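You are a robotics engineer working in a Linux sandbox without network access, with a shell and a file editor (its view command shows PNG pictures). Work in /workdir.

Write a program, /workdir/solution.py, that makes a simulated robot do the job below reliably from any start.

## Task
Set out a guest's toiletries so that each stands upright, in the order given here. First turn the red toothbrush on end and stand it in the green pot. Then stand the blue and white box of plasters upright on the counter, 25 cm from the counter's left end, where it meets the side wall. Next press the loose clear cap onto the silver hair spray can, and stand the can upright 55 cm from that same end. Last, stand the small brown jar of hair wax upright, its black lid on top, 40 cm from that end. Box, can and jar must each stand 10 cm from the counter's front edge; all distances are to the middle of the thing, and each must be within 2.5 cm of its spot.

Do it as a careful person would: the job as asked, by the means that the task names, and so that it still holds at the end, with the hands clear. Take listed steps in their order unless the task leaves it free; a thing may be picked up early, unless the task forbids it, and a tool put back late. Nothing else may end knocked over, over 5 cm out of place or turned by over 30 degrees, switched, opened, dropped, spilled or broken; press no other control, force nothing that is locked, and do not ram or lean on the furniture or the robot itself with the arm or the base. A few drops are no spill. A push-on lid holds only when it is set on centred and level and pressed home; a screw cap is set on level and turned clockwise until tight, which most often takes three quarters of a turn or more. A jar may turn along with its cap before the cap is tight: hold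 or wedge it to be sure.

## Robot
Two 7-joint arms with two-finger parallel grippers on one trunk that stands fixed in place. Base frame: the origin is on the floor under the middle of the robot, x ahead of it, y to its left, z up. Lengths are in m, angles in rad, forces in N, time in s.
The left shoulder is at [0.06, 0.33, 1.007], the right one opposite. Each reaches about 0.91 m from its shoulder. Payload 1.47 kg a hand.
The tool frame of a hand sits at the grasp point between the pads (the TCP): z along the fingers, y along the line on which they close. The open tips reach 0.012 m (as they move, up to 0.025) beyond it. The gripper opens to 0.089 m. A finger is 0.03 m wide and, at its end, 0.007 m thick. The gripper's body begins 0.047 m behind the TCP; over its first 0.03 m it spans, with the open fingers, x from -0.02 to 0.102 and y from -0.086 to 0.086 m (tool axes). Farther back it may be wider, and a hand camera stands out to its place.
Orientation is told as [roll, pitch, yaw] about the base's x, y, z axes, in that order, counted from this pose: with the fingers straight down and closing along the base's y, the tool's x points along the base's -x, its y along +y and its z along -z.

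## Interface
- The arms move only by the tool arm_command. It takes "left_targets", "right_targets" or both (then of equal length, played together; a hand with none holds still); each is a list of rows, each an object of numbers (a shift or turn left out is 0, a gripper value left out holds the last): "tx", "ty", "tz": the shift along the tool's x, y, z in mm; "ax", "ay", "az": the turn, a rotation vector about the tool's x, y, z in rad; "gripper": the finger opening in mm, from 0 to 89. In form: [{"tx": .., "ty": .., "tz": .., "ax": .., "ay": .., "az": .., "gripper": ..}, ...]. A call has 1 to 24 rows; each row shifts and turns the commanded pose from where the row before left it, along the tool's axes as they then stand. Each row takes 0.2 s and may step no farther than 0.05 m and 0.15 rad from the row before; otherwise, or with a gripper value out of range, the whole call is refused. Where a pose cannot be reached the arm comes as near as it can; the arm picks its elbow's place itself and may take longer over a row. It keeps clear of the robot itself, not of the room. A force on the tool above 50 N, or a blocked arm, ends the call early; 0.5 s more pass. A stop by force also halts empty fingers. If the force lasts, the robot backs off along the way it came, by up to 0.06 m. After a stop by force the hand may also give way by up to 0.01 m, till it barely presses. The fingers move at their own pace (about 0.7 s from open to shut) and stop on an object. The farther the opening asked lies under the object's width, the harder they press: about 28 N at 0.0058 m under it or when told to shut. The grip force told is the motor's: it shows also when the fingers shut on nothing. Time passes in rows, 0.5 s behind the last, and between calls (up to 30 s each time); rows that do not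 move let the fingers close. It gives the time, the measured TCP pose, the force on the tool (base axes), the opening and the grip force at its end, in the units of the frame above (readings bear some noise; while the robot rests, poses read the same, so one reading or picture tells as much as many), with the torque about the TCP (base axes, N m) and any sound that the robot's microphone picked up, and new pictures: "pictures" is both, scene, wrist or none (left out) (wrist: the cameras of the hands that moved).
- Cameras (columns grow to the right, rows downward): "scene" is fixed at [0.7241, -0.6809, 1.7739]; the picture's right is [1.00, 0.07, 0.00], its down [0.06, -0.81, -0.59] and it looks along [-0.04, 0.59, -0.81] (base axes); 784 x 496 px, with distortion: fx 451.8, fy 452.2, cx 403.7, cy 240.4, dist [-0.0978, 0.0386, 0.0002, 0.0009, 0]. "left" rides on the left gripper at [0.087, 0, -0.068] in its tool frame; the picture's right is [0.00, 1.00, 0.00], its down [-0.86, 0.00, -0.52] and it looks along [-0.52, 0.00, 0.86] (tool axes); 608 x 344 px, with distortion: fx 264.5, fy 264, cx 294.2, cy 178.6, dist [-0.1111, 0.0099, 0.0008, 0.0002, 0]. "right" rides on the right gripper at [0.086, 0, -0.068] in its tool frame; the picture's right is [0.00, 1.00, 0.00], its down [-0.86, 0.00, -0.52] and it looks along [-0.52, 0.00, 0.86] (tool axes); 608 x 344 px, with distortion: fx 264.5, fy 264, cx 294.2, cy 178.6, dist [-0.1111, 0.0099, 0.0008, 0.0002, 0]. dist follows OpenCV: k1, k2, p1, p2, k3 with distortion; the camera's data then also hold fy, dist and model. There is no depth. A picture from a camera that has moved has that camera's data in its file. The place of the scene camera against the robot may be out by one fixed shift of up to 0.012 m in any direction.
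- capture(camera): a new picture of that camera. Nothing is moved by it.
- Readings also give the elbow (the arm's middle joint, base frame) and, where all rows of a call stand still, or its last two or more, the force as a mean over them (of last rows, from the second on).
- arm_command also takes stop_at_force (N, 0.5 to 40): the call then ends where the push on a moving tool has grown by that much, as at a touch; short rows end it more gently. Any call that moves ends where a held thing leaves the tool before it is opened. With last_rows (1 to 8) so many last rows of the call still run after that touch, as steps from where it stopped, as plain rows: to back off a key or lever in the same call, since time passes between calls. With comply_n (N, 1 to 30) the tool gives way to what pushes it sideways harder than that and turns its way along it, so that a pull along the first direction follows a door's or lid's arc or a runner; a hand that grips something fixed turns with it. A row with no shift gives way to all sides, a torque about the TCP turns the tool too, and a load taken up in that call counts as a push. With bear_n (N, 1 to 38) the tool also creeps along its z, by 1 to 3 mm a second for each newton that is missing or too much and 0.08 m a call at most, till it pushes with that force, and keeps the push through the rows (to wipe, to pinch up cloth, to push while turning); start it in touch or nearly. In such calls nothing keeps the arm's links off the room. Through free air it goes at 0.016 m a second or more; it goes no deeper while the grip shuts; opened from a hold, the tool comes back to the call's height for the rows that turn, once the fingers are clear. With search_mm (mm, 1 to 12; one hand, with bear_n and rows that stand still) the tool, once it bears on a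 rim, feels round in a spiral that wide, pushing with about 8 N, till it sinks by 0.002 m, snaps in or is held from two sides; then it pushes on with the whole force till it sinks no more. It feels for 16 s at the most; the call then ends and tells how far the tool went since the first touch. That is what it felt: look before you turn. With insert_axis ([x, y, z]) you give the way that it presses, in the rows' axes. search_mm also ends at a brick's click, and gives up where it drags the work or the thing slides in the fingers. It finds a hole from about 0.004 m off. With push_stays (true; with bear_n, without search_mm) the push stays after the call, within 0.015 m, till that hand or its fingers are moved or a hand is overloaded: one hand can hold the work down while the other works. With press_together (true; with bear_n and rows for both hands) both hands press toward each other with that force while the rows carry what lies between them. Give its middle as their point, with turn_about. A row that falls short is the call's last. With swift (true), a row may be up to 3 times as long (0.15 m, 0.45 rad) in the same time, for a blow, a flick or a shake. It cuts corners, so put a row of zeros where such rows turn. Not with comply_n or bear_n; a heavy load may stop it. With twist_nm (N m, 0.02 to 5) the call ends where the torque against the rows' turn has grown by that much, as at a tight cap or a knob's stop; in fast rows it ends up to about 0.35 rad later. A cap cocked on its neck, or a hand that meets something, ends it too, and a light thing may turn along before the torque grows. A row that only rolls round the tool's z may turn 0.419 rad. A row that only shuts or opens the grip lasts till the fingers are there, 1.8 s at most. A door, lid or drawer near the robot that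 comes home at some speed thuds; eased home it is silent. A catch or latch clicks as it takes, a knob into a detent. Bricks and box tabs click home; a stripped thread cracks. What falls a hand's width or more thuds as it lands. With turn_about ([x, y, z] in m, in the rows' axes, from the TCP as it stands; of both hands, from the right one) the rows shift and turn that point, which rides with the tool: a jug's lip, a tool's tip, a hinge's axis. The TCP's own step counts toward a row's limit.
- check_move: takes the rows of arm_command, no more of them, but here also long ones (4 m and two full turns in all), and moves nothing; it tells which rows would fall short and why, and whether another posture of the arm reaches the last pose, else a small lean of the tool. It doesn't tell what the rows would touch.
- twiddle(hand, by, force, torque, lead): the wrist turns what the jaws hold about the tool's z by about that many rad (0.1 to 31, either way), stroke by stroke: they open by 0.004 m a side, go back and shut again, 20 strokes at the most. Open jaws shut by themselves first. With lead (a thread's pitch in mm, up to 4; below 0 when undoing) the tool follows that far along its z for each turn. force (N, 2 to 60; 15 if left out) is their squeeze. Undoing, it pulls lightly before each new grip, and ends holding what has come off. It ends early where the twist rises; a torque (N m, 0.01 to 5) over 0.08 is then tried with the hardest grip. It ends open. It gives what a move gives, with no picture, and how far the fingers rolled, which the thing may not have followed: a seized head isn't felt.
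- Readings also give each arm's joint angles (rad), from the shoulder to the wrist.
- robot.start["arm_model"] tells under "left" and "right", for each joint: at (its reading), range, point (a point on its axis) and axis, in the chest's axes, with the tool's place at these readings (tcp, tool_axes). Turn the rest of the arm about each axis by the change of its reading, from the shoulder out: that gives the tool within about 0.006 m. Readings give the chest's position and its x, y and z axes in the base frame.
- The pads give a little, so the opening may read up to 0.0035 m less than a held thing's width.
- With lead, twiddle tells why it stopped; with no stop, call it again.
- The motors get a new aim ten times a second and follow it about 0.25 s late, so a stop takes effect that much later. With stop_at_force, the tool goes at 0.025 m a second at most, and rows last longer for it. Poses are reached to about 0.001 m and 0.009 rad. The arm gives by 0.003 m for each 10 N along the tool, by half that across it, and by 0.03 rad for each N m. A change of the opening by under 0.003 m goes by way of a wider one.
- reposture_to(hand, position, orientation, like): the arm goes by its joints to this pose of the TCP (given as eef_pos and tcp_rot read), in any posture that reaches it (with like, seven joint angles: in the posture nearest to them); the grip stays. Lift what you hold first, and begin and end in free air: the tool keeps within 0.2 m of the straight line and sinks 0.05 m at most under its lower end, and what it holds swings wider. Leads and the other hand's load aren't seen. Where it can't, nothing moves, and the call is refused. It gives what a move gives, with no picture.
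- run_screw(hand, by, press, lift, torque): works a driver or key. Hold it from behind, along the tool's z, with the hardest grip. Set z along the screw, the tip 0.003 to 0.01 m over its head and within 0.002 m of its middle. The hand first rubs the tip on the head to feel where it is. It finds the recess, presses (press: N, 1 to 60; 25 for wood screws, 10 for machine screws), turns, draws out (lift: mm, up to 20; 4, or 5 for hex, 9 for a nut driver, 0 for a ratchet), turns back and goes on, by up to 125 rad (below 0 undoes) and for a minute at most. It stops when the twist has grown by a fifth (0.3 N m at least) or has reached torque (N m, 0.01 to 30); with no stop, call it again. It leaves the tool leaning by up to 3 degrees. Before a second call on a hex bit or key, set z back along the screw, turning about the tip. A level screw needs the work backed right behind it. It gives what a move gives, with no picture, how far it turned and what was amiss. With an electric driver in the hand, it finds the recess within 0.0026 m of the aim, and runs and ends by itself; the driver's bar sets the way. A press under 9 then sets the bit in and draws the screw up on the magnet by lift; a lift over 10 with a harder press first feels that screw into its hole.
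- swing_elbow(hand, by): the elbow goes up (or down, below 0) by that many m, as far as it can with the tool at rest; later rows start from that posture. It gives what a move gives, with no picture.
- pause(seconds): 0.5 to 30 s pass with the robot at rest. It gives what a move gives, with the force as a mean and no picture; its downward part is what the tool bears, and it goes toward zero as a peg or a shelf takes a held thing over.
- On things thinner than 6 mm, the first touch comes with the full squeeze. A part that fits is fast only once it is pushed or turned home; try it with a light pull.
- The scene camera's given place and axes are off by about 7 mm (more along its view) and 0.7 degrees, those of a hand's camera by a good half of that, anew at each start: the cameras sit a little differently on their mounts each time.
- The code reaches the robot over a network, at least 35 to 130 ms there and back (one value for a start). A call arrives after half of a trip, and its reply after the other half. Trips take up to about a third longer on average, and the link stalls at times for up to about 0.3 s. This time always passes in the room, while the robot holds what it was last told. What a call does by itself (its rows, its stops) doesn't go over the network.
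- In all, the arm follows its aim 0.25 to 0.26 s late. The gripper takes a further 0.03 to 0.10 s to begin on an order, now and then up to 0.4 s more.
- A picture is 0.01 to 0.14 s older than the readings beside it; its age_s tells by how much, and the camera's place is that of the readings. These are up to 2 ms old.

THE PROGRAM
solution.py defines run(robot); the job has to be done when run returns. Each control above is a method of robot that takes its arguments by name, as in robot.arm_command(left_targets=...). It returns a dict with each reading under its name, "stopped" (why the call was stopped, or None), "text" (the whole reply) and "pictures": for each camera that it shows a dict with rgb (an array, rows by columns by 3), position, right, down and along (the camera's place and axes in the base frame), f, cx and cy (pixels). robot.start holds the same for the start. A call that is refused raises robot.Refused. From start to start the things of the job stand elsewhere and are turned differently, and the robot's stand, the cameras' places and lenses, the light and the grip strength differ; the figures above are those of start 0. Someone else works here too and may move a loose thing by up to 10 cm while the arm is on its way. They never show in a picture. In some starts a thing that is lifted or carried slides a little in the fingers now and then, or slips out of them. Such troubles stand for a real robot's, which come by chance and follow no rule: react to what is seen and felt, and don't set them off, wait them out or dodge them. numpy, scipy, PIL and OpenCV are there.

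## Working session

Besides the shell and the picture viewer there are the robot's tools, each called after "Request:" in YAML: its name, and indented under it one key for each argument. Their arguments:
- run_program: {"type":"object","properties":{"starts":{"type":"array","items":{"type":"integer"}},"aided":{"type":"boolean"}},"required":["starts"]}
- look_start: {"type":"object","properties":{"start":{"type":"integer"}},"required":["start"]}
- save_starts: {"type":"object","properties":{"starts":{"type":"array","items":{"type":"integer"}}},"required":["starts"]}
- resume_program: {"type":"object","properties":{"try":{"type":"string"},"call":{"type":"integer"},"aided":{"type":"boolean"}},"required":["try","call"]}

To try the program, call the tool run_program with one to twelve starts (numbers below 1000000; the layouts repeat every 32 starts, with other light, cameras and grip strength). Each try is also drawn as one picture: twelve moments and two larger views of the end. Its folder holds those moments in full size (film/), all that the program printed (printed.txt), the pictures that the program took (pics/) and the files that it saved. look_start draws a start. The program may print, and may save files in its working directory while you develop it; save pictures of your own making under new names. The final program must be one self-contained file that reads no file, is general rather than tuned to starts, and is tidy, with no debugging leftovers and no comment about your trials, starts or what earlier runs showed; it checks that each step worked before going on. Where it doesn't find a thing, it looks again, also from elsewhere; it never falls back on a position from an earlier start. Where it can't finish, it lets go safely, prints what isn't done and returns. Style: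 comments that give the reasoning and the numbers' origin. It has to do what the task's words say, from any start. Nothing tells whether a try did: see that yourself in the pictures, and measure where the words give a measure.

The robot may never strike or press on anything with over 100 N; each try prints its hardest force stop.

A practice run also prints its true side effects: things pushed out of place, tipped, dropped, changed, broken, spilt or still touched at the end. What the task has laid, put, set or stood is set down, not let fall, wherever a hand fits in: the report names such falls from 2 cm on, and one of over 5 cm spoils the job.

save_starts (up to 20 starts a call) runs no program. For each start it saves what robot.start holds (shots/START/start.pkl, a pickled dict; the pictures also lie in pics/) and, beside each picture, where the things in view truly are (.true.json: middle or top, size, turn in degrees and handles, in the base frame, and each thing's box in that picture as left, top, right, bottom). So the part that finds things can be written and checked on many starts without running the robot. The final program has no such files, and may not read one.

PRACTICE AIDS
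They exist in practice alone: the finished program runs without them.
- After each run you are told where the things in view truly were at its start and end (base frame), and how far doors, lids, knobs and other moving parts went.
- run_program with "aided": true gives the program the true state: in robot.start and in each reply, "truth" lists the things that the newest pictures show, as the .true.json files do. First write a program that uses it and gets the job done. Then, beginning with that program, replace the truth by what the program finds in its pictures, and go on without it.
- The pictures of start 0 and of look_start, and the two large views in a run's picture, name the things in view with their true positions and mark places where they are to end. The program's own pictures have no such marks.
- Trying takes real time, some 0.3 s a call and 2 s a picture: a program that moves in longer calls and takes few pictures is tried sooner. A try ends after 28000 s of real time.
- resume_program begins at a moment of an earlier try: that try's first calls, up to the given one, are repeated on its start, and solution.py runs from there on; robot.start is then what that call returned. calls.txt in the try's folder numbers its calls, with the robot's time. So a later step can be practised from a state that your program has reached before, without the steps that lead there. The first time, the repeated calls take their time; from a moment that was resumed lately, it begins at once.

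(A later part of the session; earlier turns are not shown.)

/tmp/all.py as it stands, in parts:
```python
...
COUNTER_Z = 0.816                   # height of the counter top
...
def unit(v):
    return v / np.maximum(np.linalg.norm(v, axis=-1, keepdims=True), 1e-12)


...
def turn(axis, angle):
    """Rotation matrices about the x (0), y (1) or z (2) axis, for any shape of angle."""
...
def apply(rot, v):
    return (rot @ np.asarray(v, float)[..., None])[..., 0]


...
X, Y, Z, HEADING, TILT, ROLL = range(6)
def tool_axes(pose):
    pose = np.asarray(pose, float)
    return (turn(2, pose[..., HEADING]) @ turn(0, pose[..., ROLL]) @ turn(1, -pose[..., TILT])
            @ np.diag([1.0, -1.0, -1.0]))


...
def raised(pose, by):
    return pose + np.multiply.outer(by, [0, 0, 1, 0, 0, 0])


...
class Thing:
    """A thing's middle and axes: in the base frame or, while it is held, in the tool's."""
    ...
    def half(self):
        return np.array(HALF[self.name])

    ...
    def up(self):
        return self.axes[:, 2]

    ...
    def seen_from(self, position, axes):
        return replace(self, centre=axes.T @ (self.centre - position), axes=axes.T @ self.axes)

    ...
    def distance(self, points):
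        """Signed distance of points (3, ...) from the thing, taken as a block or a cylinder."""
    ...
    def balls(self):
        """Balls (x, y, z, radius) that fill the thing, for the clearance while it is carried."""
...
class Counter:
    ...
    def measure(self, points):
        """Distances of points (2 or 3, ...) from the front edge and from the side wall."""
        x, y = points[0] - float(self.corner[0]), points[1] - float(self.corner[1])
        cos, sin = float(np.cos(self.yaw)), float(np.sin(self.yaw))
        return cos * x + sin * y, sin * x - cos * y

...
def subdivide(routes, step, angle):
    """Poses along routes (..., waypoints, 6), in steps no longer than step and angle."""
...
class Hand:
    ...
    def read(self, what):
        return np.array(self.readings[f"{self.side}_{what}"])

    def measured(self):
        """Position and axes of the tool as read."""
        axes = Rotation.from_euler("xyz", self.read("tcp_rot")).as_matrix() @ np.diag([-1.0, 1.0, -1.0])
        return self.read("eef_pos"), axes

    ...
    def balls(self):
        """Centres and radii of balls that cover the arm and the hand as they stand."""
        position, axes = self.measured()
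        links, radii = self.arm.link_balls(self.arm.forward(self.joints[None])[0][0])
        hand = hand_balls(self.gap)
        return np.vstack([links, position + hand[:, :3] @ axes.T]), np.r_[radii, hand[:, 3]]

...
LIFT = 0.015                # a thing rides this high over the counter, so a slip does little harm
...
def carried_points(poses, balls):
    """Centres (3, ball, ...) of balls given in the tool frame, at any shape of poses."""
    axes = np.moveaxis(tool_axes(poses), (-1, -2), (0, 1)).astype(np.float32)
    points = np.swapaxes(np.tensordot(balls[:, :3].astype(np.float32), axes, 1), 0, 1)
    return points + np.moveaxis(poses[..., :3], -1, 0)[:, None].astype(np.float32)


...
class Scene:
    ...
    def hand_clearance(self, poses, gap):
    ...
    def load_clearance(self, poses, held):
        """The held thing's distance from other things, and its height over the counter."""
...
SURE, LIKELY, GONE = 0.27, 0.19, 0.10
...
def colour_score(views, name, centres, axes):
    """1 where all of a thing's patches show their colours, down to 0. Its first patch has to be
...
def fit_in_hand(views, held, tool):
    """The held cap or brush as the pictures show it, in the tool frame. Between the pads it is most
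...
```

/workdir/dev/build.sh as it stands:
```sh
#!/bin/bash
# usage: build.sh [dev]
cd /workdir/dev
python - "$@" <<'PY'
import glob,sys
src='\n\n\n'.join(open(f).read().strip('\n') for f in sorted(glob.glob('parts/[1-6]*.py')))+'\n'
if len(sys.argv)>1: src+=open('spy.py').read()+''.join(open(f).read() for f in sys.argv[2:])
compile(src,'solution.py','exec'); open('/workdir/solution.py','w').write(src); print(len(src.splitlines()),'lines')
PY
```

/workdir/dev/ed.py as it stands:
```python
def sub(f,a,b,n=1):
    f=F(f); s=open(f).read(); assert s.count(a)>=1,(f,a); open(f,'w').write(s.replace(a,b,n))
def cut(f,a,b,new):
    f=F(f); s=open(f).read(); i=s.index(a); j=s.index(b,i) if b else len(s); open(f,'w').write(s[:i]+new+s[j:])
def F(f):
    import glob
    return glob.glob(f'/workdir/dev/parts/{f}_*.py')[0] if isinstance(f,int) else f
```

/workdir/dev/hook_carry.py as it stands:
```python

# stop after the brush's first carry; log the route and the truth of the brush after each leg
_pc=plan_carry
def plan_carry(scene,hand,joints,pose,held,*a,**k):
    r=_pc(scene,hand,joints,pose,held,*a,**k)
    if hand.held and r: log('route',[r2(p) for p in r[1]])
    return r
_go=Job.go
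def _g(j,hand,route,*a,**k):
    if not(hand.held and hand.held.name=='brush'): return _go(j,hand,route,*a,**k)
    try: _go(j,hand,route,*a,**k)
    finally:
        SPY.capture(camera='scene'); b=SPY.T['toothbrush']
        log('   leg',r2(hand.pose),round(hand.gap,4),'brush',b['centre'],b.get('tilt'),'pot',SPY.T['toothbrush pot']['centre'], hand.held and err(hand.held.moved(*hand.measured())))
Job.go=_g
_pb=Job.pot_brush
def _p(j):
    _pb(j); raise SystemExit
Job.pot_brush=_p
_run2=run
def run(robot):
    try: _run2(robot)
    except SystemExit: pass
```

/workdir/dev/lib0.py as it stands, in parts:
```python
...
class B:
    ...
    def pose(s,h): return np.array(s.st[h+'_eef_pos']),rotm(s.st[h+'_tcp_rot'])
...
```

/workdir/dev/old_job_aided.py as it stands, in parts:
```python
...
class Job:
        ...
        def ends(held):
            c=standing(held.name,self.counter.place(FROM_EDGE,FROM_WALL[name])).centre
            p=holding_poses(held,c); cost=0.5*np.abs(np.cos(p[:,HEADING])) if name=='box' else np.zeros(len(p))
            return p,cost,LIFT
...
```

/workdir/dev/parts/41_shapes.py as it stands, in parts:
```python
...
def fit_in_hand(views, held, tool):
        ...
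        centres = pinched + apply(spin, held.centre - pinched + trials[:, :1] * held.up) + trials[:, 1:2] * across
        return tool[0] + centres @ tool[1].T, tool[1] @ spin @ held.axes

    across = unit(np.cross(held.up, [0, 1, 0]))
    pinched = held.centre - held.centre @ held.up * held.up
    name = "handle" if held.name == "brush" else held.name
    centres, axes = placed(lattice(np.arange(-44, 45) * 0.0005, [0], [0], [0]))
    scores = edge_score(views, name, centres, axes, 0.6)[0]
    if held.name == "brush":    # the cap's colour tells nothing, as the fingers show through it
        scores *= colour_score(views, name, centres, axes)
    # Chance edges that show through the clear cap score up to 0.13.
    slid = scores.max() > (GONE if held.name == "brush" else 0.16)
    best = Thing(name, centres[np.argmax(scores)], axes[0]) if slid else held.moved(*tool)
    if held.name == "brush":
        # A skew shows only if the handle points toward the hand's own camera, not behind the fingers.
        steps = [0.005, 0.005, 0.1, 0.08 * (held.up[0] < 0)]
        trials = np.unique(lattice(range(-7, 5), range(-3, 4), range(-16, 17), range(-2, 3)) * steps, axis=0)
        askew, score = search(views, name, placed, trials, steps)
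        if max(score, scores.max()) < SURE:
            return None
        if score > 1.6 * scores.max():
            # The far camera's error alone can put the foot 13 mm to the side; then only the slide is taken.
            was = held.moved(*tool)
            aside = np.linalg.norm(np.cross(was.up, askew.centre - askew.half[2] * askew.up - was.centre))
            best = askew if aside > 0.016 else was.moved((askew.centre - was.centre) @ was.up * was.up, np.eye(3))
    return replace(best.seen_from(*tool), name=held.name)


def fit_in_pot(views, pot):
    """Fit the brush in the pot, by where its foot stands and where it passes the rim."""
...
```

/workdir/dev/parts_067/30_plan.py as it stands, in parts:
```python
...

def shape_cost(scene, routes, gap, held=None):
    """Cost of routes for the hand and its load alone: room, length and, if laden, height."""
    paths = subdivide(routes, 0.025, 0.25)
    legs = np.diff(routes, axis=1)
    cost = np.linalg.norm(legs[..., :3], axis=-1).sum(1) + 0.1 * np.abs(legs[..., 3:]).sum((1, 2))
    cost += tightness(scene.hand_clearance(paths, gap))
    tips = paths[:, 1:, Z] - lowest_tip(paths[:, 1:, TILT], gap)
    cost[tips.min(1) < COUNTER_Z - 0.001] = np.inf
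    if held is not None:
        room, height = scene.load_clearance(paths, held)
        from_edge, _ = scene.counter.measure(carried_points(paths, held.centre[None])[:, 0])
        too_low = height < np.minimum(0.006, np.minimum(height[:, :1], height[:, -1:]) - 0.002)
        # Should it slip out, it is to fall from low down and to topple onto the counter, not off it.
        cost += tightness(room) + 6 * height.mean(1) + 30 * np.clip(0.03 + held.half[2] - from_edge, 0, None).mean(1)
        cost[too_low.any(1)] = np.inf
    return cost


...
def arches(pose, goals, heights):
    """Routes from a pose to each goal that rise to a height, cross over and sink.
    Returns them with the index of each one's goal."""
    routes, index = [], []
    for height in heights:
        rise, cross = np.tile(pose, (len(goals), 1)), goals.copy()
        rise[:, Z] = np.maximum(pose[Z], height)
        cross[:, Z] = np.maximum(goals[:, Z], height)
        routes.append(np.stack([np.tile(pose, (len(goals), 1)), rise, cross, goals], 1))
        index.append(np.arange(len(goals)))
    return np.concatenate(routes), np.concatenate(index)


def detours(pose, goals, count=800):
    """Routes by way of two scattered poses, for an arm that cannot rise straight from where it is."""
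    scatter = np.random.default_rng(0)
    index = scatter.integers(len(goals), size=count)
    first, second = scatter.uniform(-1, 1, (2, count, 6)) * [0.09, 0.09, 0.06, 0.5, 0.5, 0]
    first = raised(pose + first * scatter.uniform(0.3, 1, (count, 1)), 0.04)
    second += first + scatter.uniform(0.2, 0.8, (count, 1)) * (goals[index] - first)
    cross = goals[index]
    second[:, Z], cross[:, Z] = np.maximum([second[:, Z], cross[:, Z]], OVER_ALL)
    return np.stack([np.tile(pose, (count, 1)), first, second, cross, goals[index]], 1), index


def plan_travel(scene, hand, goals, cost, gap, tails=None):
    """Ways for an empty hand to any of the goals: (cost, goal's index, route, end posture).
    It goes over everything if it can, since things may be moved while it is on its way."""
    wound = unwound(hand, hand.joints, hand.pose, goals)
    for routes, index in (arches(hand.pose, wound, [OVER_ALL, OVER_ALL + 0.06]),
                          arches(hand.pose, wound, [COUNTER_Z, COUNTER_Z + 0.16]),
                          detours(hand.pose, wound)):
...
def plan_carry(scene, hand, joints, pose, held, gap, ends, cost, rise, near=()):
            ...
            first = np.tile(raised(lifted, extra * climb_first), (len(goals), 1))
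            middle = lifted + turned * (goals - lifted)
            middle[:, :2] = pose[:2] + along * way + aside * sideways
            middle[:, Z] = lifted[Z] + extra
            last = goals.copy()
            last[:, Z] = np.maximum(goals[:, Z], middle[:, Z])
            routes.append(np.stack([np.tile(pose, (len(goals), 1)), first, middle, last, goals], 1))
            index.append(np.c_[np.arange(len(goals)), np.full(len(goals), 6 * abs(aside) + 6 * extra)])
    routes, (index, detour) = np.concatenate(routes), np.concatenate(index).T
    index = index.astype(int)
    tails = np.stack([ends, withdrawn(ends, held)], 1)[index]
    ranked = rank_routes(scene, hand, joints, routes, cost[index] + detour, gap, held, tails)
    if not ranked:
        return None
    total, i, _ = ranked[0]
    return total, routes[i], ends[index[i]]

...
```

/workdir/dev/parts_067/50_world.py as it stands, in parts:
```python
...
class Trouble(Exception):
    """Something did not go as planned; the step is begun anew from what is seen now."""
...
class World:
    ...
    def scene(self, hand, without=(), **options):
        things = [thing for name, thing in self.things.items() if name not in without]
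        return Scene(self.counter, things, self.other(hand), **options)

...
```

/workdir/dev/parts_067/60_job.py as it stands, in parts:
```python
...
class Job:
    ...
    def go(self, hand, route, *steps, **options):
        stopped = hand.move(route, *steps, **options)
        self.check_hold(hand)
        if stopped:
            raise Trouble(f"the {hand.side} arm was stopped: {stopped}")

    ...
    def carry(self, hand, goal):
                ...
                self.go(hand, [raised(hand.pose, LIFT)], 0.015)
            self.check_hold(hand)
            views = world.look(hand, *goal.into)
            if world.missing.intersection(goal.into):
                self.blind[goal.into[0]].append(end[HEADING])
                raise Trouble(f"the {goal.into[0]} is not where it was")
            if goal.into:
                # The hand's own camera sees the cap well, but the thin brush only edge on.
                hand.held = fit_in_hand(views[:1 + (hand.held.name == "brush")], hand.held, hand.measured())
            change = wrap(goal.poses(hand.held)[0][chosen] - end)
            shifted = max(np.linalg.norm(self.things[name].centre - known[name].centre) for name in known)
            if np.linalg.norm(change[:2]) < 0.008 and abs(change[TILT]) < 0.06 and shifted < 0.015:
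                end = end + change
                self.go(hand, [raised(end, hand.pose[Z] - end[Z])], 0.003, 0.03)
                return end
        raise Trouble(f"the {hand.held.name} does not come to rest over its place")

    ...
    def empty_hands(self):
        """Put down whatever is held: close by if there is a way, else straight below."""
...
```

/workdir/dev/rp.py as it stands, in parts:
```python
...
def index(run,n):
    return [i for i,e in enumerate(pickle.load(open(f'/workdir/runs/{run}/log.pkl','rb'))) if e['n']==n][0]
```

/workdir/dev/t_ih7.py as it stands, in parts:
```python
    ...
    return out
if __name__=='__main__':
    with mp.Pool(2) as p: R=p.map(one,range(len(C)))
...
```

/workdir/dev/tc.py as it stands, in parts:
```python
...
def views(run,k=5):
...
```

```bash
cd /workdir/dev; python - <<'E'
from ed import *
sub(41,'''        if max(score, scores.max()) < SURE:
            return None
''','')
sub(41,'''np.eye(3))
    return replace(best.seen_from(*tool), name=held.name)''','''np.eye(3))
        # Close up, the handle is red all over, so a quarter of it amiss means a false fit.
        if max(score, scores.max()) < SURE or colour_score(views[:1], name, best.centre[None], best.axes[None]) < 0.75:
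            return None
    return replace(best.seen_from(*tool), name=held.name)''')
sub(60,'''                hand.held = fit_in_hand(views[:1 + (hand.held.name == "brush")], hand.held, hand.measured())
''','''                seen = fit_in_hand(views[:1 + (hand.held.name == "brush")], hand.held, hand.measured())
                if seen is None:
                    self.empty_hands()
                    raise Trouble("it was not to be seen how the brush lay in the fingers")
                hand.held = seen
''')
sub(30,'''def shape_cost(''','''def swing_clearance(scene, paths, brush):
    """Held off its middle, the brush may swing between the pads until it hangs or its foot meets
    the counter. This is its clearance along paths, had it swung so far or less at some point."""
    length = brush.half[2] - brush.centre @ brush.up
    steepest = np.arcsin(np.clip((paths[..., Z] - COUNTER_Z) / length, 0, 1))
    slope = np.arcsin(np.clip(apply(tool_axes(paths), brush.up)[..., Z], -1, 1))
    swing = np.sign(brush.up[0]) * np.maximum.accumulate(np.clip(steepest - slope, 0, None), axis=1)
    swung = np.tile(paths, (3, 1, 1, 1))
    swung[..., TILT] += np.multiply.outer([1 / 3, 2 / 3, 1], swing)
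    return scene.load_clearance(swung, brush)[0].min(0)


def shape_cost(''')
sub(30,'''        cost[too_low.any(1)] = np.inf
''','''        if held.name == "brush":
            cost += 4 * np.clip(1 - swing_clearance(scene, paths, held) / 0.02, 0, 2).max(1)
        cost[too_low.any(1)] = np.inf
''')
E
cat > t_swing.py <<'E'
import sys,dry,numpy as np,multiprocessing as mp,time
S=dry.S; sc=S.swing_clearance; pc=S.plan_carry; got=[]
class Done(Exception): pass
def plan(scene,hand,joints,pose,held,*a,**k):
    r=pc(scene,hand,joints,pose,held,*a,**k)
    if hand.held:
        if not r: got.append('NONE'); raise Done
        p=S.subdivide(r[1][None],.01,.1); h=scene.load_clearance(p,held)[1][0]; top=S.carried_points(p,held.centre[None])[2,0,0]-S.COUNTER_Z
        flat=np.abs(S.apply(S.tool_axes(p),held.up)[0,:,2])<.7
        out=S.unit((S.tool_axes(r[2])@held.up)[:2])@S.tool_axes(r[2])[:2,2]>0
        got.append((round(1e3*float(sc(scene,p,held).min())),round(1e3*float(h.mean())),round(1e3*float(top[flat].max())),round(1e3*float(scene.hand_clearance(p,.01).min())),int(held.up[0]>0),int(out))); raise Done
    return r
S.plan_carry=plan
def one(a):
    i,seed=a; res=[]
    def change(F):
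        if seed:
            g=np.random.default_rng(i*100+seed); b=F.things['brush']
            for _ in range(99):
                n=S.Thing('brush',b.centre+np.r_[g.uniform(-.07,.07,2),0],S.turn(2,g.uniform(-3.14,3.14))@b.axes); bl=n.balls()[:,:3]
                if min(t.distance(bl.T).min() for k,t in F.things.items() if k!='brush')>.04 and F.counter.measure(bl.T)[0].min()>.02 and F.counter.measure(bl.T)[0].max()<.24: F.things['brush']=n; break
    for on in (0,1):
        S.swing_clearance=sc if on else lambda s,p,b:np.ones(p.shape[:2]); got.clear(); t=time.time()
        try: dry.go(i,change)
        except Done: pass
        res.append((got[0] if got else None,round(time.time()-t,1)))
    return a,res
if __name__=='__main__':
    with mp.Pool(2) as p: R=p.map(one,[(i,s) for s in range(int(sys.argv[1])) for i in range(32)])
    for on in (0,1):
        A=np.array([r[1][on][0] for r in R if isinstance(r[1][on][0],tuple)]); print('on',on,len(A),'swing<0:',(A[:,0]<0).sum(),'<10:',(A[:,0]<10).sum(),'mean low',A[:,1].mean().round(),'flat top',np.percentile(A[:,2],[50,90,100]),'hand',np.percentile(A[:,3],[0,10,50]),'head',A[:,4].sum(),'away',A[:,5].sum(),'t',np.mean([r[1][on][1] for r in R]).round(1))
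    for a,r in R:
        if r[0][0]!=r[1][0] or not isinstance(r[1][0],tuple) or r[1][0][0]<10: print(a,r[0][0],r[1][0])
E
OMP_NUM_THREADS=1 python t_swing.py 2
```

```text
on 0 64 swing<0: 48 <10: 53 mean low 83.0 flat top [177. 179. 180.] hand [ 9.  21.9 46.5] head 31 away 63 t 3.9
on 1 64 swing<0: 18 <10: 26 mean low 75.0 flat top [152.  178.4 180. ] hand [ 7. 17. 50.] head 22 away 63 t 7.1
(0, 0) (-17, 96, 176, 28, 0, 1) (22, 41, 67, 18, 0, 1)
(1, 0) (-23, 92, 179, 39, 0, 1) (-1, 85, 152, 53, 0, 1)
(2, 0) (-9, 98, 178, 53, 0, 1) (44, 88, 152, 48, 0, 1)
(3, 0) (-17, 65, 137, 53, 1, 1) (21, 49, 69, 17, 0, 1)
(4, 0) (-11, 93, 177, 41, 1, 1) (11, 85, 152, 53, 1, 1)
(5, 0) (-19, 61, 135, 53, 0, 1) (3, 86, 152, 53, 1, 1)
(6, 0) (-25, 57, 132, 27, 1, 1) (-12, 94, 177, 7, 1, 1)
(7, 0) (-13, 96, 178, 39, 0, 1) (5, 87, 152, 51, 0, 1)
(8, 0) (-17, 46, 115, 53, 1, 1) (53, 87, 152, 53, 1, 1)
(9, 0) (-14, 93, 180, 10, 1, 1) (-14, 93, 180, 10, 1, 1)
(10, 0) (23, 57, 73, 53, 1, 1) (23, 57, 73, 31, 0, 1)
(11, 0) (-11, 85, 152, 51, 0, 1) (-9, 85, 152, 51, 0, 1)
(12, 0) (-6, 94, 179, 31, 0, 1) (20, 52, 73, 22, 0, 1)
(13, 0) (-8, 92, 177, 53, 0, 1) (38, 90, 152, 53, 0, 1)
(14, 0) (-14, 100, 179, 53, 1, 1) (20, 89, 152, 53, 0, 1)
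(15, 0) (-16, 93, 177, 38, 0, 1) (-6, 86, 152, 53, 0, 1)
(16, 0) (-11, 95, 178, 18, 1, 1) (-24, 98, 180, 19, 0, 1)
(17, 0) (-12, 97, 178, 45, 0, 1) (21, 86, 152, 49, 0, 1)
(18, 0) (-5, 88, 152, 53, 0, 1) (25, 88, 152, 53, 0, 1)
(19, 0) (-9, 92, 179, 44, 1, 1) (-1, 86, 152, 53, 1, 1)
(20, 0) (-13, 94, 177, 39, 1, 1) (4, 87, 152, 48, 0, 1)
(21, 0) (1, 86, 122, 38, 0, 1) (34, 84, 124, 38, 0, 1)
(22, 0) (-16, 93, 177, 17, 0, 1) (-16, 93, 177, 17, 0, 1)
(24, 0) (-8, 93, 177, 49, 1, 1) (21, 86, 152, 53, 0, 1)
(25, 0) (-8, 63, 134, 39, 1, 1) (4, 42, 71, 53, 1, 1)
(26, 0) (-25, 101, 179, 53, 0, 1) (-1, 86, 152, 53, 1, 1)
(27, 0) (-12, 77, 154, 53, 0, 1) (-1, 86, 152, 53, 0, 1)
(28, 0) (-9, 92, 176, 24, 1, 1) (20, 42, 67, 10, 1, 1)
(29, 0) (-3, 93, 177, 53, 0, 1) (34, 89, 152, 53, 0, 1)
(30, 0) (-6, 100, 179, 43, 0, 1) (-6, 100, 179, 43, 0, 1)
(31, 0) (-12, 92, 179, 44, 1, 1) (19, 46, 69, 43, 1, 1)
(2, 1) (-10, 98, 177, 52, 0, 1) (-2, 87, 152, 53, 0, 1)
(3, 1) (-10, 99, 178, 53, 0, 1) (22, 44, 71, 29, 0, 1)
(5, 1) (-31, 92, 179, 47, 0, 1) (-4, 86, 152, 53, 0, 1)
(6, 1) (-13, 93, 177, 24, 1, 1) (13, 94, 179, 29, 0, 1)
(7, 1) (-11, 95, 179, 41, 0, 1) (5, 90, 152, 53, 0, 1)
(8, 1) (-9, 92, 177, 53, 0, 1) (39, 58, 102, 25, 0, 1)
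(9, 1) (-13, 95, 179, 21, 0, 1) (-13, 95, 179, 21, 0, 1)
(10, 1) (22, 54, 73, 53, 1, 1) (22, 53, 69, 35, 0, 1)
(11, 1) (-11, 99, 179, 53, 1, 1) (18, 50, 73, 30, 0, 1)
(12, 1) (-8, 94, 177, 50, 0, 1) (21, 90, 152, 50, 0, 1)
(13, 1) (-13, 92, 179, 53, 1, 1) (33, 87, 152, 53, 1, 1)
(14, 1) (-10, 102, 179, 53, 1, 1) (21, 88, 152, 53, 0, 1)
(15, 1) (4, 94, 177, 53, 1, 1) (7, 93, 179, 53, 1, 1)
(18, 1) (-31, 91, 179, 53, 0, 1) (-1, 86, 152, 53, 0, 1)
(20, 1) (-13, 95, 177, 37, 0, 1) (3, 86, 152, 50, 0, 1)
(21, 1) (3, 82, 119, 53, 0, 1) (16, 82, 119, 53, 0, 1)
(22, 1) (-11, 96, 178, 53, 0, 1) (28, 88, 152, 53, 0, 1)
(24, 1) (-14, 95, 179, 27, 1, 1) (-14, 95, 179, 27, 1, 1)
(25, 1) (-23, 92, 179, 37, 0, 1) (0, 85, 152, 53, 0, 1)
(26, 1) (-4, 86, 152, 46, 0, 1) (-4, 86, 152, 46, 0, 1)
(27, 1) (4, 87, 152, 53, 1, 1) (21, 86, 152, 53, 1, 1)
(28, 1) (-9, 98, 177, 24, 0, 1) (17, 39, 69, 17, 0, 1)
(29, 1) (3, 89, 152, 53, 1, 1) (40, 87, 152, 53, 0, 1)
(31, 1) (-18, 93, 176, 10, 1, 1) (-18, 93, 176, 10, 1, 1)
```

```bash
cd /workdir/dev; grep -n "^def subdivide" -A14 parts/*.py | cut -d- -f3-; python - <<'E'
from ed import *
cut(30,'''    routes, index = [], []
    way = goals''','''    routes, (index, detour)''','''    routes, index = [], []
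    way = goals[:, :2] - pose[:2]
    sideways = unit(way) @ [[0, 1], [-1, 0]]

    def add(first, middle, height, detour):
        """A route that leaves the middle waypoint for the goal at this height."""
        leaving, last = middle.copy(), goals.copy()
        leaving[:, Z], last[:, Z] = height, np.maximum(goals[:, Z], height)
        routes.append(np.stack(np.broadcast_arrays(pose, first, middle, leaving, last, goals), 1))
        index.append(np.c_[np.arange(len(goals)), np.full(len(goals), detour)])

    # The middle waypoint lies part of the way along, perhaps to one side.
    for along, aside in product((0.0, 0.5), (0, -0.06, 0.06, -0.13, 0.13)):
        place = pose[:2] + along * way + aside * sideways
        # The thing gets there at the height of the lift or higher, with none, half or all of its turning done.
        for extra, turned in product((0, 0.04, 0.08, 0.13, 0.23), (0, 0.5, 1)):
            climb_first = turned == 0.5
            if climb_first and not extra or not (along or aside or turned):
                continue
            middle = lifted + turned * (goals - lifted)
            middle[:, :2], middle[:, Z] = place, lifted[Z] + extra
            add(raised(lifted, extra * climb_first), middle, middle[:, Z], 6 * abs(aside) + 6 * extra)
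        # The brush is best turned on end with its foot just over the counter, where it cannot swing far.
        for turned in (0, 0.5, 1) if "pot" in near else ():
            middle = raised(ends, LIFT)
            middle[:, :2], middle[:, HEADING] = place, pose[HEADING] + turned * (ends[:, HEADING] - pose[HEADING])
            add(raised(lifted, 0.025), middle, goals[:, Z], 6 * abs(aside))
''')
E
OMP_NUM_THREADS=1 python t_swing.py 2 | cut -c1-200 | awk 'NR<=2 || 1' > /tmp/sw.txt; head -2 /tmp/sw.txt; python - <<'E'
import re
for l in open('/tmp/sw.txt').read().splitlines()[2:]:
    m=re.findall(r'\([^()]*\)',l); n=eval(m[-1])
    if len(m)<3 or n[0]<12 or n[2]>100 or n[3]<12: print(l)
E
```

```text
parts/20_arm.py:101:def subdivide(routes, step, angle):
    """Poses along routes (..., waypoints, 6), in steps no longer than step and angle."""
    pieces = [routes[..., :1, :]]
    for k in range(routes.shape[-2] - 1):
        begin, leg = routes[..., k:k + 1, :], routes[..., k + 1:k + 2, :] - routes[..., k:k + 1, :]
        # The three angles' axes are at right angles or nearly so.
        count = max(np.linalg.norm(leg[..., :3], axis=-1).max() / step,
                    np.linalg.norm(leg[..., 3:], axis=-1).max() / angle)
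        count = int(np.ceil(count - 1e-6))
        pieces.append(begin + leg * (np.arange(1, count + 1) / max(count, 1))[:, None])
    return np.concatenate(pieces, -2)


class Hand:
    """One arm of the robot, moved through poses."""
on 0 64 swing<0: 8 <10: 10 mean low 60.0 flat top [74. 75. 76.] hand [ 9.  26.3 42. ] head 31 away 63 t 5.5
on 1 64 swing<0: 0 <10: 0 mean low 61.0 flat top [74. 75. 76.] hand [ 9.  26.3 43.5] head 31 away 63 t 9.0
```

```bash
cd /workdir/dev; (OMP_NUM_THREADS=1 python dry.py $(seq 0 15) > /tmp/d1.txt &  OMP_NUM_THREADS=1 python dry.py $(seq 16 31) > /tmp/d2.txt; wait); cat /tmp/d1.txt /tmp/d2.txt | awk '{print $1,$2,$4,$6,$8,$9}' | tr '\n' ';'; echo; grep -h "anew\|NOTRAVEL\|UNBEND" /tmp/d1.txt /tmp/d2.txt | cut -c1-300; grep -l "slipped" ../runs/*/printed.txt | tr '\n' ' '; ./build.sh dev hook_carry.py
```

```text
Still running in the background as job /tmp/bash_jobs.1000/9a01693479ea (pid 17791).
```

Request:
run_program:
  starts: [3081,3065]
  aided: true

```text
start 3081: the program ran to its end; ended at 182 s after 90 calls; force stops 0; side effects: none; picture: runs/071_start3081/film.png
truly, at the start (base frame, m): toothbrush middle [0.498, -0.327, 0.824], turned -74.0 degrees; toothbrush pot top [0.613, -0.361, 0.822], turned -141.0 degrees; box of plasters middle [0.482, 0.391, 0.868], turned -40.0 degrees; short counter top [0.815, 0.17, 0.816], turned -90.0 degrees; hair spray can middle [0.606, -0.11, 0.91], turned -179.0 degrees; hair wax tin middle [0.63, 0.08, 0.85], turned -90.0 degrees; spray button middle [0.606, -0.11, 1.013], slid to -0.0 (shut 0.0, open 0.003); wax tin lid middle [0.63, 0.08, 0.88], turned -90.0 degrees; hair spray cap middle [0.63, 0.18, 0.846], turned -90.0 degrees
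truly, at the end (base frame, m): toothbrush middle [0.626, -0.384, 0.916], turned -52.0 degrees; toothbrush pot top [0.613, -0.361, 0.822], turned -141.0 degrees; box of plasters middle [0.482, 0.391, 0.868], turned -40.0 degrees; short counter top [0.815, 0.17, 0.816], turned -90.0 degrees; hair spray can middle [0.606, -0.11, 0.91], turned -179.0 degrees; hair wax tin middle [0.63, 0.08, 0.85], turned -90.0 degrees; spray button middle [0.606, -0.11, 1.013], slid to -0.0 (shut 0.0, open 0.003); toothbrush pot middle [0.613, -0.361, 0.866], turned -141.0 degrees; wax tin lid middle [0.63, 0.08, 0.88], turned -90.0 degrees
truly, parts that move: spray button slides from 0 (shut) to 3 (open) mm: -0 at the start, -0 to -0 on the way, -0 at the end; left cupboard door turns from 0 (shut) to 95 (open) degrees: 0 at the start, 0 to 0 on the way, 0 at the end; soap pump slides from 0 (shut) to 15 (open) mm: -0 at the start, -0 to -0 on the way, -0 at the end
Starting anew, as the fingers missed the brush.
Starting anew, as the brush slipped out of the fingers.
['missing brush', 'missing brush']

start 3065: the program ran to its end; ended at 112 s after 48 calls; force stops 0; side effects: none; picture: runs/071_start3065/film.png
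truly, at the start (base frame, m): toothbrush middle [0.405, -0.147, 0.824], turned 91.0 degrees; toothbrush pot top [0.409, -0.368, 0.822], turned 78.0 degrees; box of plasters middle [0.414, 0.21, 0.868], turned -40.0 degrees; short counter top [0.715, 0.22, 0.816], turned -90.0 degrees; hair spray can middle [0.575, -0.067, 0.91], turned -10.0 degrees; hair wax tin middle [0.53, 0.13, 0.85], turned -90.0 degrees; spray button middle [0.575, -0.067, 1.013], slid to -0.0 (shut 0.0, open 0.003); wax tin lid middle [0.53, 0.13, 0.88], turned -90.0 degrees; toothbrush pot middle [0.409, -0.368, 0.866], turned 78.0 degrees; hair spray cap middle [0.53, 0.23, 0.846], turned -90.0 degrees
truly, at the end (base frame, m): toothbrush middle [0.415, -0.394, 0.917], turned -75.0 degrees; toothbrush pot top [0.409, -0.368, 0.822], turned 78.0 degrees; box of plasters middle [0.414, 0.21, 0.868], turned -40.0 degrees; short counter top [0.715, 0.22, 0.816], turned -90.0 degrees; hair spray can middle [0.575, -0.067, 0.91], turned -10.0 degrees; hair wax tin middle [0.53, 0.13, 0.85], turned -90.0 degrees; toothbrush pot middle [0.409, -0.368, 0.866], turned 78.0 degrees; spray button middle [0.575, -0.067, 1.013], slid to -0.0 (shut 0.0, open 0.003); wax tin lid middle [0.53, 0.13, 0.88], turned -90.0 degrees; hair spray cap middle [0.53, 0.23, 0.846], turned -90.0 degrees
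truly, parts that move: spray button slides from 0 (shut) to 3 (open) mm: -0 at the start, -0 to -0 on the way, -0 at the end; top towel drawer slides from 0 (shut) to 400 (open) mm: 0 at the start, 0 to 0 on the way, 0 at the end; left cupboard door turns from 0 (shut) to 95 (open) degrees: 0 at the start, 0 to 0 on the way, 0 at the end
```

```bash
cd /workdir/dev; ./build.sh; for R in $(ls ../runs | tail -2); do echo == $R; grep -v "fit n=\|  view \|calib\|counter\|END [jbc][aoa][rxnp]" ../runs/$R/log.txt | cut -c1-300; done
```

```text
1979 lines
== 071_start3065
[  8   20.0]   straightened left [0.35, -0.62, 0.02, 2.19, -0.35, 1.21, 0.83] -> [0.09, -0.63, 0.19, 2.2, -0.2, 1.17, 0.71] [0.1, 0.0, -0.1, -1.8, -2.0, -2.6]
[ 10   37.4] plan_pick right brush [0.4, -0.12, 0.84, 1.58, 0.0, 0.0] 7.0s
[ 19   58.0]    feel 4 False short of aim [0.6, 0.4, 0.2] F [-0.2, 1.1, 0.6] gap 0.0237
[ 22   61.0]    feel 2 True short of aim [0.5, -0.7, 7.0] F [0.1, 0.1, 1.2] gap 0.0158
[ 24   63.0]   holding brush 0.01 err [0.6, 0.0, -1.0] tilt 0 yaw 90.0
[ 24   63.0] route [[0.4, -0.11, 0.84, 1.57, 0.0, 0.0], [0.4, -0.11, 0.88, 1.57, 0.0, 0.0], [0.46, -0.11, 0.97, -1.31, 1.45, 0.0], [0.46, -0.11, 1.07, -1.31, 1.45, 0.0], [0.41, -0.38, 1.07, -1.31, 1.45, 0.0], [0.41, -0.38, 1.07, -1.31, 1.45, 0.0]]
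[ 26   68.1]    leg [0.41, -0.11, 0.88, 1.57, 0.0, 0.0] 0.01 brush [0.405, -0.147, 0.864] 0 pot [0.409, -0.368, 0.866] err [0.5, -0.8, -2.1] tilt 0 yaw 90.0
[ 30   81.3]    leg [0.41, -0.38, 1.07, -1.31, 1.45, 0.0] 0.01 brush [0.412, -0.39, 1.037] 84 pot [0.409, -0.368, 0.866] err [1.1, -2.3, -0.6] tilt 84 yaw -73.0
[ 31   82.2]    feel 6 False short of aim [0.1, -0.8, -1.2] F [0.6, -0.1, -0.6] gap 0.01
[ 35   87.2]     inhand brush shift [-0.5, -0.0, -0.0] turn 0.000 | old err [0.8, -2.1, -0.8] tilt 84 yaw -73.0 | new err [0.7, -2.1, -1.3] tilt 84 yaw -73.0
[ 37   89.1]    leg [0.41, -0.38, 1.07, -1.31, 1.45, 0.0] 0.0096 brush [0.413, -0.392, 1.036] 84 pot [0.409, -0.368, 0.866] err [0.7, -2.1, -1.3] tilt 84 yaw -73.0
[ 37   89.1]   carried to [0.41, -0.38, 0.95, -1.31, 1.45, 0.0] 0.0096 6.1s brush err [0.7, -2.1, -1.3] tilt 84 yaw -73.0
[ 39   90.8]    leg [0.41, -0.36, 1.07, -1.31, 1.45, 0.0] 0.0096 brush [0.41, -0.375, 1.036] 84 pot [0.409, -0.368, 0.866] err [-0.1, -1.9, -0.6] tilt 84 yaw -73.0
[ 41   98.8]    feel 2.5 True short of aim [0.2, 4.0, 28.6] F [0.4, 0.0, 0.8] gap 0.0096
[ 43  100.4]   let go brush [415.0, -393.3, 915.8] up [0.02, -0.12, 0.99] x [0.26, -0.96, -0.12] err [-0.0, 0.7, -1.2] tilt 82 yaw -75.0
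[ 47  111.5]   straightened right [0.15, -0.96, -0.17, 2.38, -0.16, 1.21, 0.03] -> [-0.04, -0.94, -0.08, 2.38, -0.01, 1.2, -0.1] [0.0, 0.1, -0.1, 2.6, -1.0, -1.8]
[ 48  111.5]       inpot s=0.31 brush [414.3, -391.1, 917.0] up [0.0, -0.03, 1.0] x [-0.0, 1.0, 0.03] err [-0.7, 2.9, -0.0] tilt 82 yaw -75.0
[ 48  111.5] END pot [407.3, -367.7, 866.0] up [0.0, 0.0, 1.0] x [1.0, 0.0, 0.0] err [-1.7, 0.3, 0.0] tilt 0 yaw 78.0
[ 48  111.5] END brush [414.3, -391.1, 917.0] up [0.0, -0.03, 1.0] x [-0.0, 1.0, 0.03] err [-0.7, 2.9, -0.0] tilt 82 yaw -75.0
== 071_start3081
[  3    9.9]   straightened right [0.3, -0.41, -0.26, 2.06, -0.14, 0.98, 0.09] -> [-0.07, -0.4, 0.04, 2.07, 0.04, 0.97, -0.05] [-0.1, -0.3, 0.0, 1.3, 1.0, 3.5]
[ 10   36.5] plan_pick right brush [0.5, -0.35, 0.84, 1.85, 0.0, 0.0] 6.0s
[ 19   56.2]    feel 4 False short of aim [0.2, -0.2, -0.5] F [0.9, -0.2, -0.2] gap 0.0243
[ 22   59.4]    feel 2 True short of aim [0.6, -0.1, 6.9] F [0.4, -0.2, 0.3] gap 0.0155
[ 24   61.4] !! TROUBLE the fingers missed the brush
[ 26   64.2] !! find missing {'brush'}
[ 30   72.3]       inpot s=0.00 brush [580.7, -383.0, 912.1] up [0.16, -0.27, 0.95] x [-0.0, 0.96, 0.28] err [51.7, -139.0, 88.1] tilt 0 yaw -70.0
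[ 30   72.3] plan_pick right brush [0.54, -0.27, 0.84, 1.91, 0.0, 0.0] 2.9s
[ 39   91.1]    feel 4 False short of aim [-0.3, -0.2, 0.1] F [-0.8, -0.8, 0.0] gap 0.024
[ 42   94.2]    feel 2 True short of aim [-0.1, -0.1, 6.8] F [-1.0, -0.3, 0.8] gap 0.0161
[ 44   96.0]   holding brush 0.01 err [-0.7, 1.5, -1.0] tilt 0 yaw -70.0
[ 44   96.0] route [[0.54, -0.28, 0.84, 1.91, 0.0, 0.0], [0.54, -0.28, 0.88, 1.91, 0.0, 0.0], [0.49, -0.31, 0.97, 1.91, -1.46, 0.0], [0.49, -0.31, 1.07, 1.91, -1.46, 0.0], [0.62, -0.37, 1.07, 2.09, -1.46, 0.0], [0.62, -0.37, 1.07, 2.09, -1.46, 0.0]]
[ 45  101.2]   !! stop: stopped in row 6 (right hand): the held thing left the tool; the commanded pose is now the measured one
[ 47  103.2]   let go brush [528.3, -243.8, 862.2] up [0.33, -0.94, -0.0] x [-0.0, -0.0, -1.0] err [-4.7, 4.2, 38.2] tilt 0 yaw -70.0
[ 47  103.2] !! TROUBLE the brush slipped out of the fingers
[ 48  103.2]    leg [0.54, -0.28, 0.88, 1.91, -0.01, 0.0] 0.0347 brush [0.533, -0.248, 0.824] 0 pot [0.613, -0.361, 0.866] None
[ 48  103.2] !! find missing {'brush'}
[ 52  111.6]       inpot s=0.00 brush [574.1, -358.4, 915.7] up [0.02, -0.16, 0.99] x [-0.0, 0.99, 0.16] err [41.1, -110.4, 91.7] tilt 0 yaw -70.0
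[ 52  111.6] plan_pick right brush [0.54, -0.27, 0.84, 1.92, 0.0, 0.0] 3.1s
[ 61  131.5]    feel 4 False short of aim [0.6, 0.4, -1.5] F [0.4, -0.2, -0.1] gap 0.0237
[ 64  134.5]    feel 2 True short of aim [0.3, 0.5, 6.9] F [0.6, 0.3, 0.8] gap 0.0161
[ 66  136.3]   holding brush 0.0111 err [-0.3, 0.1, -1.0] tilt 0 yaw -70.0
[ 66  136.3] route [[0.54, -0.27, 0.84, 1.92, 0.0, 0.0], [0.54, -0.27, 0.88, 1.92, 0.0, 0.0], [0.54, -0.27, 0.96, 1.92, -1.45, 0.0], [0.54, -0.27, 1.06, 1.92, -1.45, 0.0], [0.62, -0.37, 1.06, 2.09, -1.45, 0.0], [0.62, -0.37, 1.06, 2.09, -1.45, 0.0]]
[ 68  140.9]    leg [0.54, -0.27, 0.88, 1.92, 0.0, 0.0] 0.0111 brush [0.533, -0.248, 0.864] 0 pot [0.613, -0.361, 0.866] err [-0.4, -0.4, -1.8] tilt 0 yaw -70.0
[ 71  148.4]    leg [0.62, -0.37, 1.06, 2.09, -1.45, 0.0] 0.0111 brush [0.624, -0.381, 1.037] 83 pot [0.613, -0.361, 0.866] err [0.7, -1.2, -0.7] tilt 83 yaw -56.0
[ 72  149.4]    feel 6 False short of aim [-0.3, 0.6, 0.3] F [0.3, 0.8, -0.4] gap 0.0111
[ 76  154.5]     inhand brush shift [-1.5, -0.0, 0.0] turn 0.000 | old err [0.9, -1.6, -0.4] tilt 83 yaw -57.0 | new err [0.9, -1.7, 1.1] tilt 83 yaw -57.0
[ 78  156.4]    leg [0.62, -0.37, 1.06, 2.09, -1.45, 0.0] 0.0111 brush [0.624, -0.381, 1.037] 83 pot [0.613, -0.361, 0.866] err [0.9, -1.7, 1.1] tilt 83 yaw -57.0
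[ 78  156.4]   carried to [0.62, -0.37, 0.94, 2.09, -1.45, 0.0] 0.0111 5.9s brush err [0.9, -1.7, 1.1] tilt 83 yaw -57.0
[ 80  158.2]    leg [0.61, -0.36, 1.06, 2.09, -1.45, 0.0] 0.0111 brush [0.615, -0.367, 1.037] 83 pot [0.613, -0.361, 0.866] err [1.2, -1.5, 1.3] tilt 83 yaw -55.0
[ 82  166.1]    feel 2.5 True short of aim [-2.6, 4.8, 30.6] F [0.6, 0.1, 0.7] gap 0.0111
[ 84  167.9]   let go brush [624.4, -381.4, 917.8] up [0.06, -0.1, 0.99] x [0.49, -0.86, -0.12] err [-1.6, 2.6, 1.8] tilt 79 yaw -52.0
[ 89  181.6]   straightened right [0.28, -0.26, -0.31, 1.93, -0.07, 0.96, -0.02] -> [-0.14, -0.24, 0.05, 1.93, 0.07, 0.96, -0.12] [-0.1, 0.0, 0.5, 7.0, -1.0, 2.6]
[ 90  181.6]       inpot s=0.28 brush [624.4, -383.7, 916.9] up [0.04, 0.01, 1.0] x [0.0, 1.0, -0.01] err [-1.6, 0.3, 0.9] tilt 79 yaw -52.0
[ 90  181.6] END pot [612.7, -360.5, 866.0] up [0.0, 0.0, 1.0] x [1.0, 0.0, 0.0] err [-0.3, 0.5, 0.0] tilt 0 yaw -141.0
[ 90  181.6] END brush [624.4, -383.7, 916.9] up [0.04, 0.01, 1.0] x [0.0, 1.0, -0.01] err [-1.6, 0.3, 0.9] tilt 79 yaw -52.0
```

```bash
cat /tmp/bash_jobs.1000/9a01693479ea/stdout /tmp/bash_jobs.1000/9a01693479ea/stderr; cd /workdir/dev; ./build.sh
```

```text
0 ok 546 0.027 0.042 54s;1 ok 561 0.036 0.064 49s;2 ok 592 0.056 0.062 36s;3 ok 577 0.056 0.041 46s;4 ok 614 0.094 0.125 30s;5 ok 601 0.113 0.083 31s;6 ok 602 0.119 0.123 21s;7 ok 549 0.033 0.036 45s;8 ok 559 0.036 0.065 40s;9 ok 519 0.032 0.059 64s;10 ok 546 0.087 0.100 49s;11 ok 631 0.116 0.121 37s;12 ok 643 0.075 0.103 28s;13 ok 561 0.069 0.065 33s;14 ok 547 0.068 0.064 30s;15 ok 573 0.084 0.057 27s;16 ok 546 0.042 0.064 24s;17 ok 541 0.062 0.061 36s;18 ok 572 0.109 0.109 34s;19 ok 550 0.108 0.056 27s;20 ok 582 0.069 0.062 34s;21 ok 628 0.112 0.122 30s;22 ok 629 0.035 0.055 29s;23 ok 639 0.048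 0.039 44s;24 ok 556 0.032 0.021 28s;25 ok 566 0.040 0.063 46s;26 ok 544 0.031 0.066 37s;27 ok 640 0.038 0.029 45s;28 ok 542 0.038 0.069 29s;29 ok 542 0.046 0.026 46s;30 ok 563 0.056 0.066 29s;31 ok 623 0.081 0.063 27s;
../runs/009_start41/printed.txt ../runs/013_start46/printed.txt ../runs/015_start66/printed.txt ../runs/016_start0/printed.txt ../runs/016_start1/printed.txt ../runs/016_start10/printed.txt ../runs/016_start11/printed.txt ../runs/016_start12/printed.txt ../runs/016_start13/printed.txt ../runs/016_start2/printed.txt ../runs/016_start3/printed.txt ../runs/016_start6/printed.txt ../runs/016_start7/printed.txt ../runs/016_start9/printed.txt ../runs/020_start1/printed.txt ../runs/020_start11/printed.txt ../runs/020_start12/printed.txt ../runs/020_start13/printed.txt ../runs/020_start2/printed.txt ../runs/020_start3/printed.txt ../runs/020_start7/printed.txt ../runs/020_start8/printed.txt ../runs/021_start0/printed.txt ../runs/021_start11/printed.txt ../runs/021_start13/printed.txt ../runs/021_start7/printed.txt ../runs/021_start9/printed.txt ../runs/028_start104/printed.txt ../runs/028_start110/printed.txt ../runs/038_start178/printed.txt ../runs/039_start166/printed.txt ../runs/044_start4/printed.txt ../runs/049_start3019/printed.txt ../runs/049_start3020/printed.txt 2098 lines
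1979 lines
```

```bash
cd /workdir/dev; grep "slipped" ../runs/0{09,13,15,28,38,39,44,49}*/printed.txt | cut -c9-120; ./build.sh dev hook_carry.py
```

```text
009_start41/printed.txt:Starting anew, as the brush slipped out of the fingers.
013_start46/printed.txt:Starting anew, as the box slipped out of the fingers.
015_start66/printed.txt:Starting anew, as the brush slipped out of the fingers.
028_start104/printed.txt:Starting anew, as the brush slipped out of the fingers.
028_start110/printed.txt:Starting anew, as the brush slipped out of the fingers.
038_start178/printed.txt:Starting anew, as the brush slipped out of the fingers.
039_start166/printed.txt:Starting anew, as the brush slipped out of the fingers.
044_start4/printed.txt:Starting anew, as the brush slipped out of the fingers.
049_start3019/printed.txt:Starting anew, as the brush slipped out of the fingers.
049_start3020/printed.txt:Starting anew, as the brush slipped out of the fingers.
2098 lines
```

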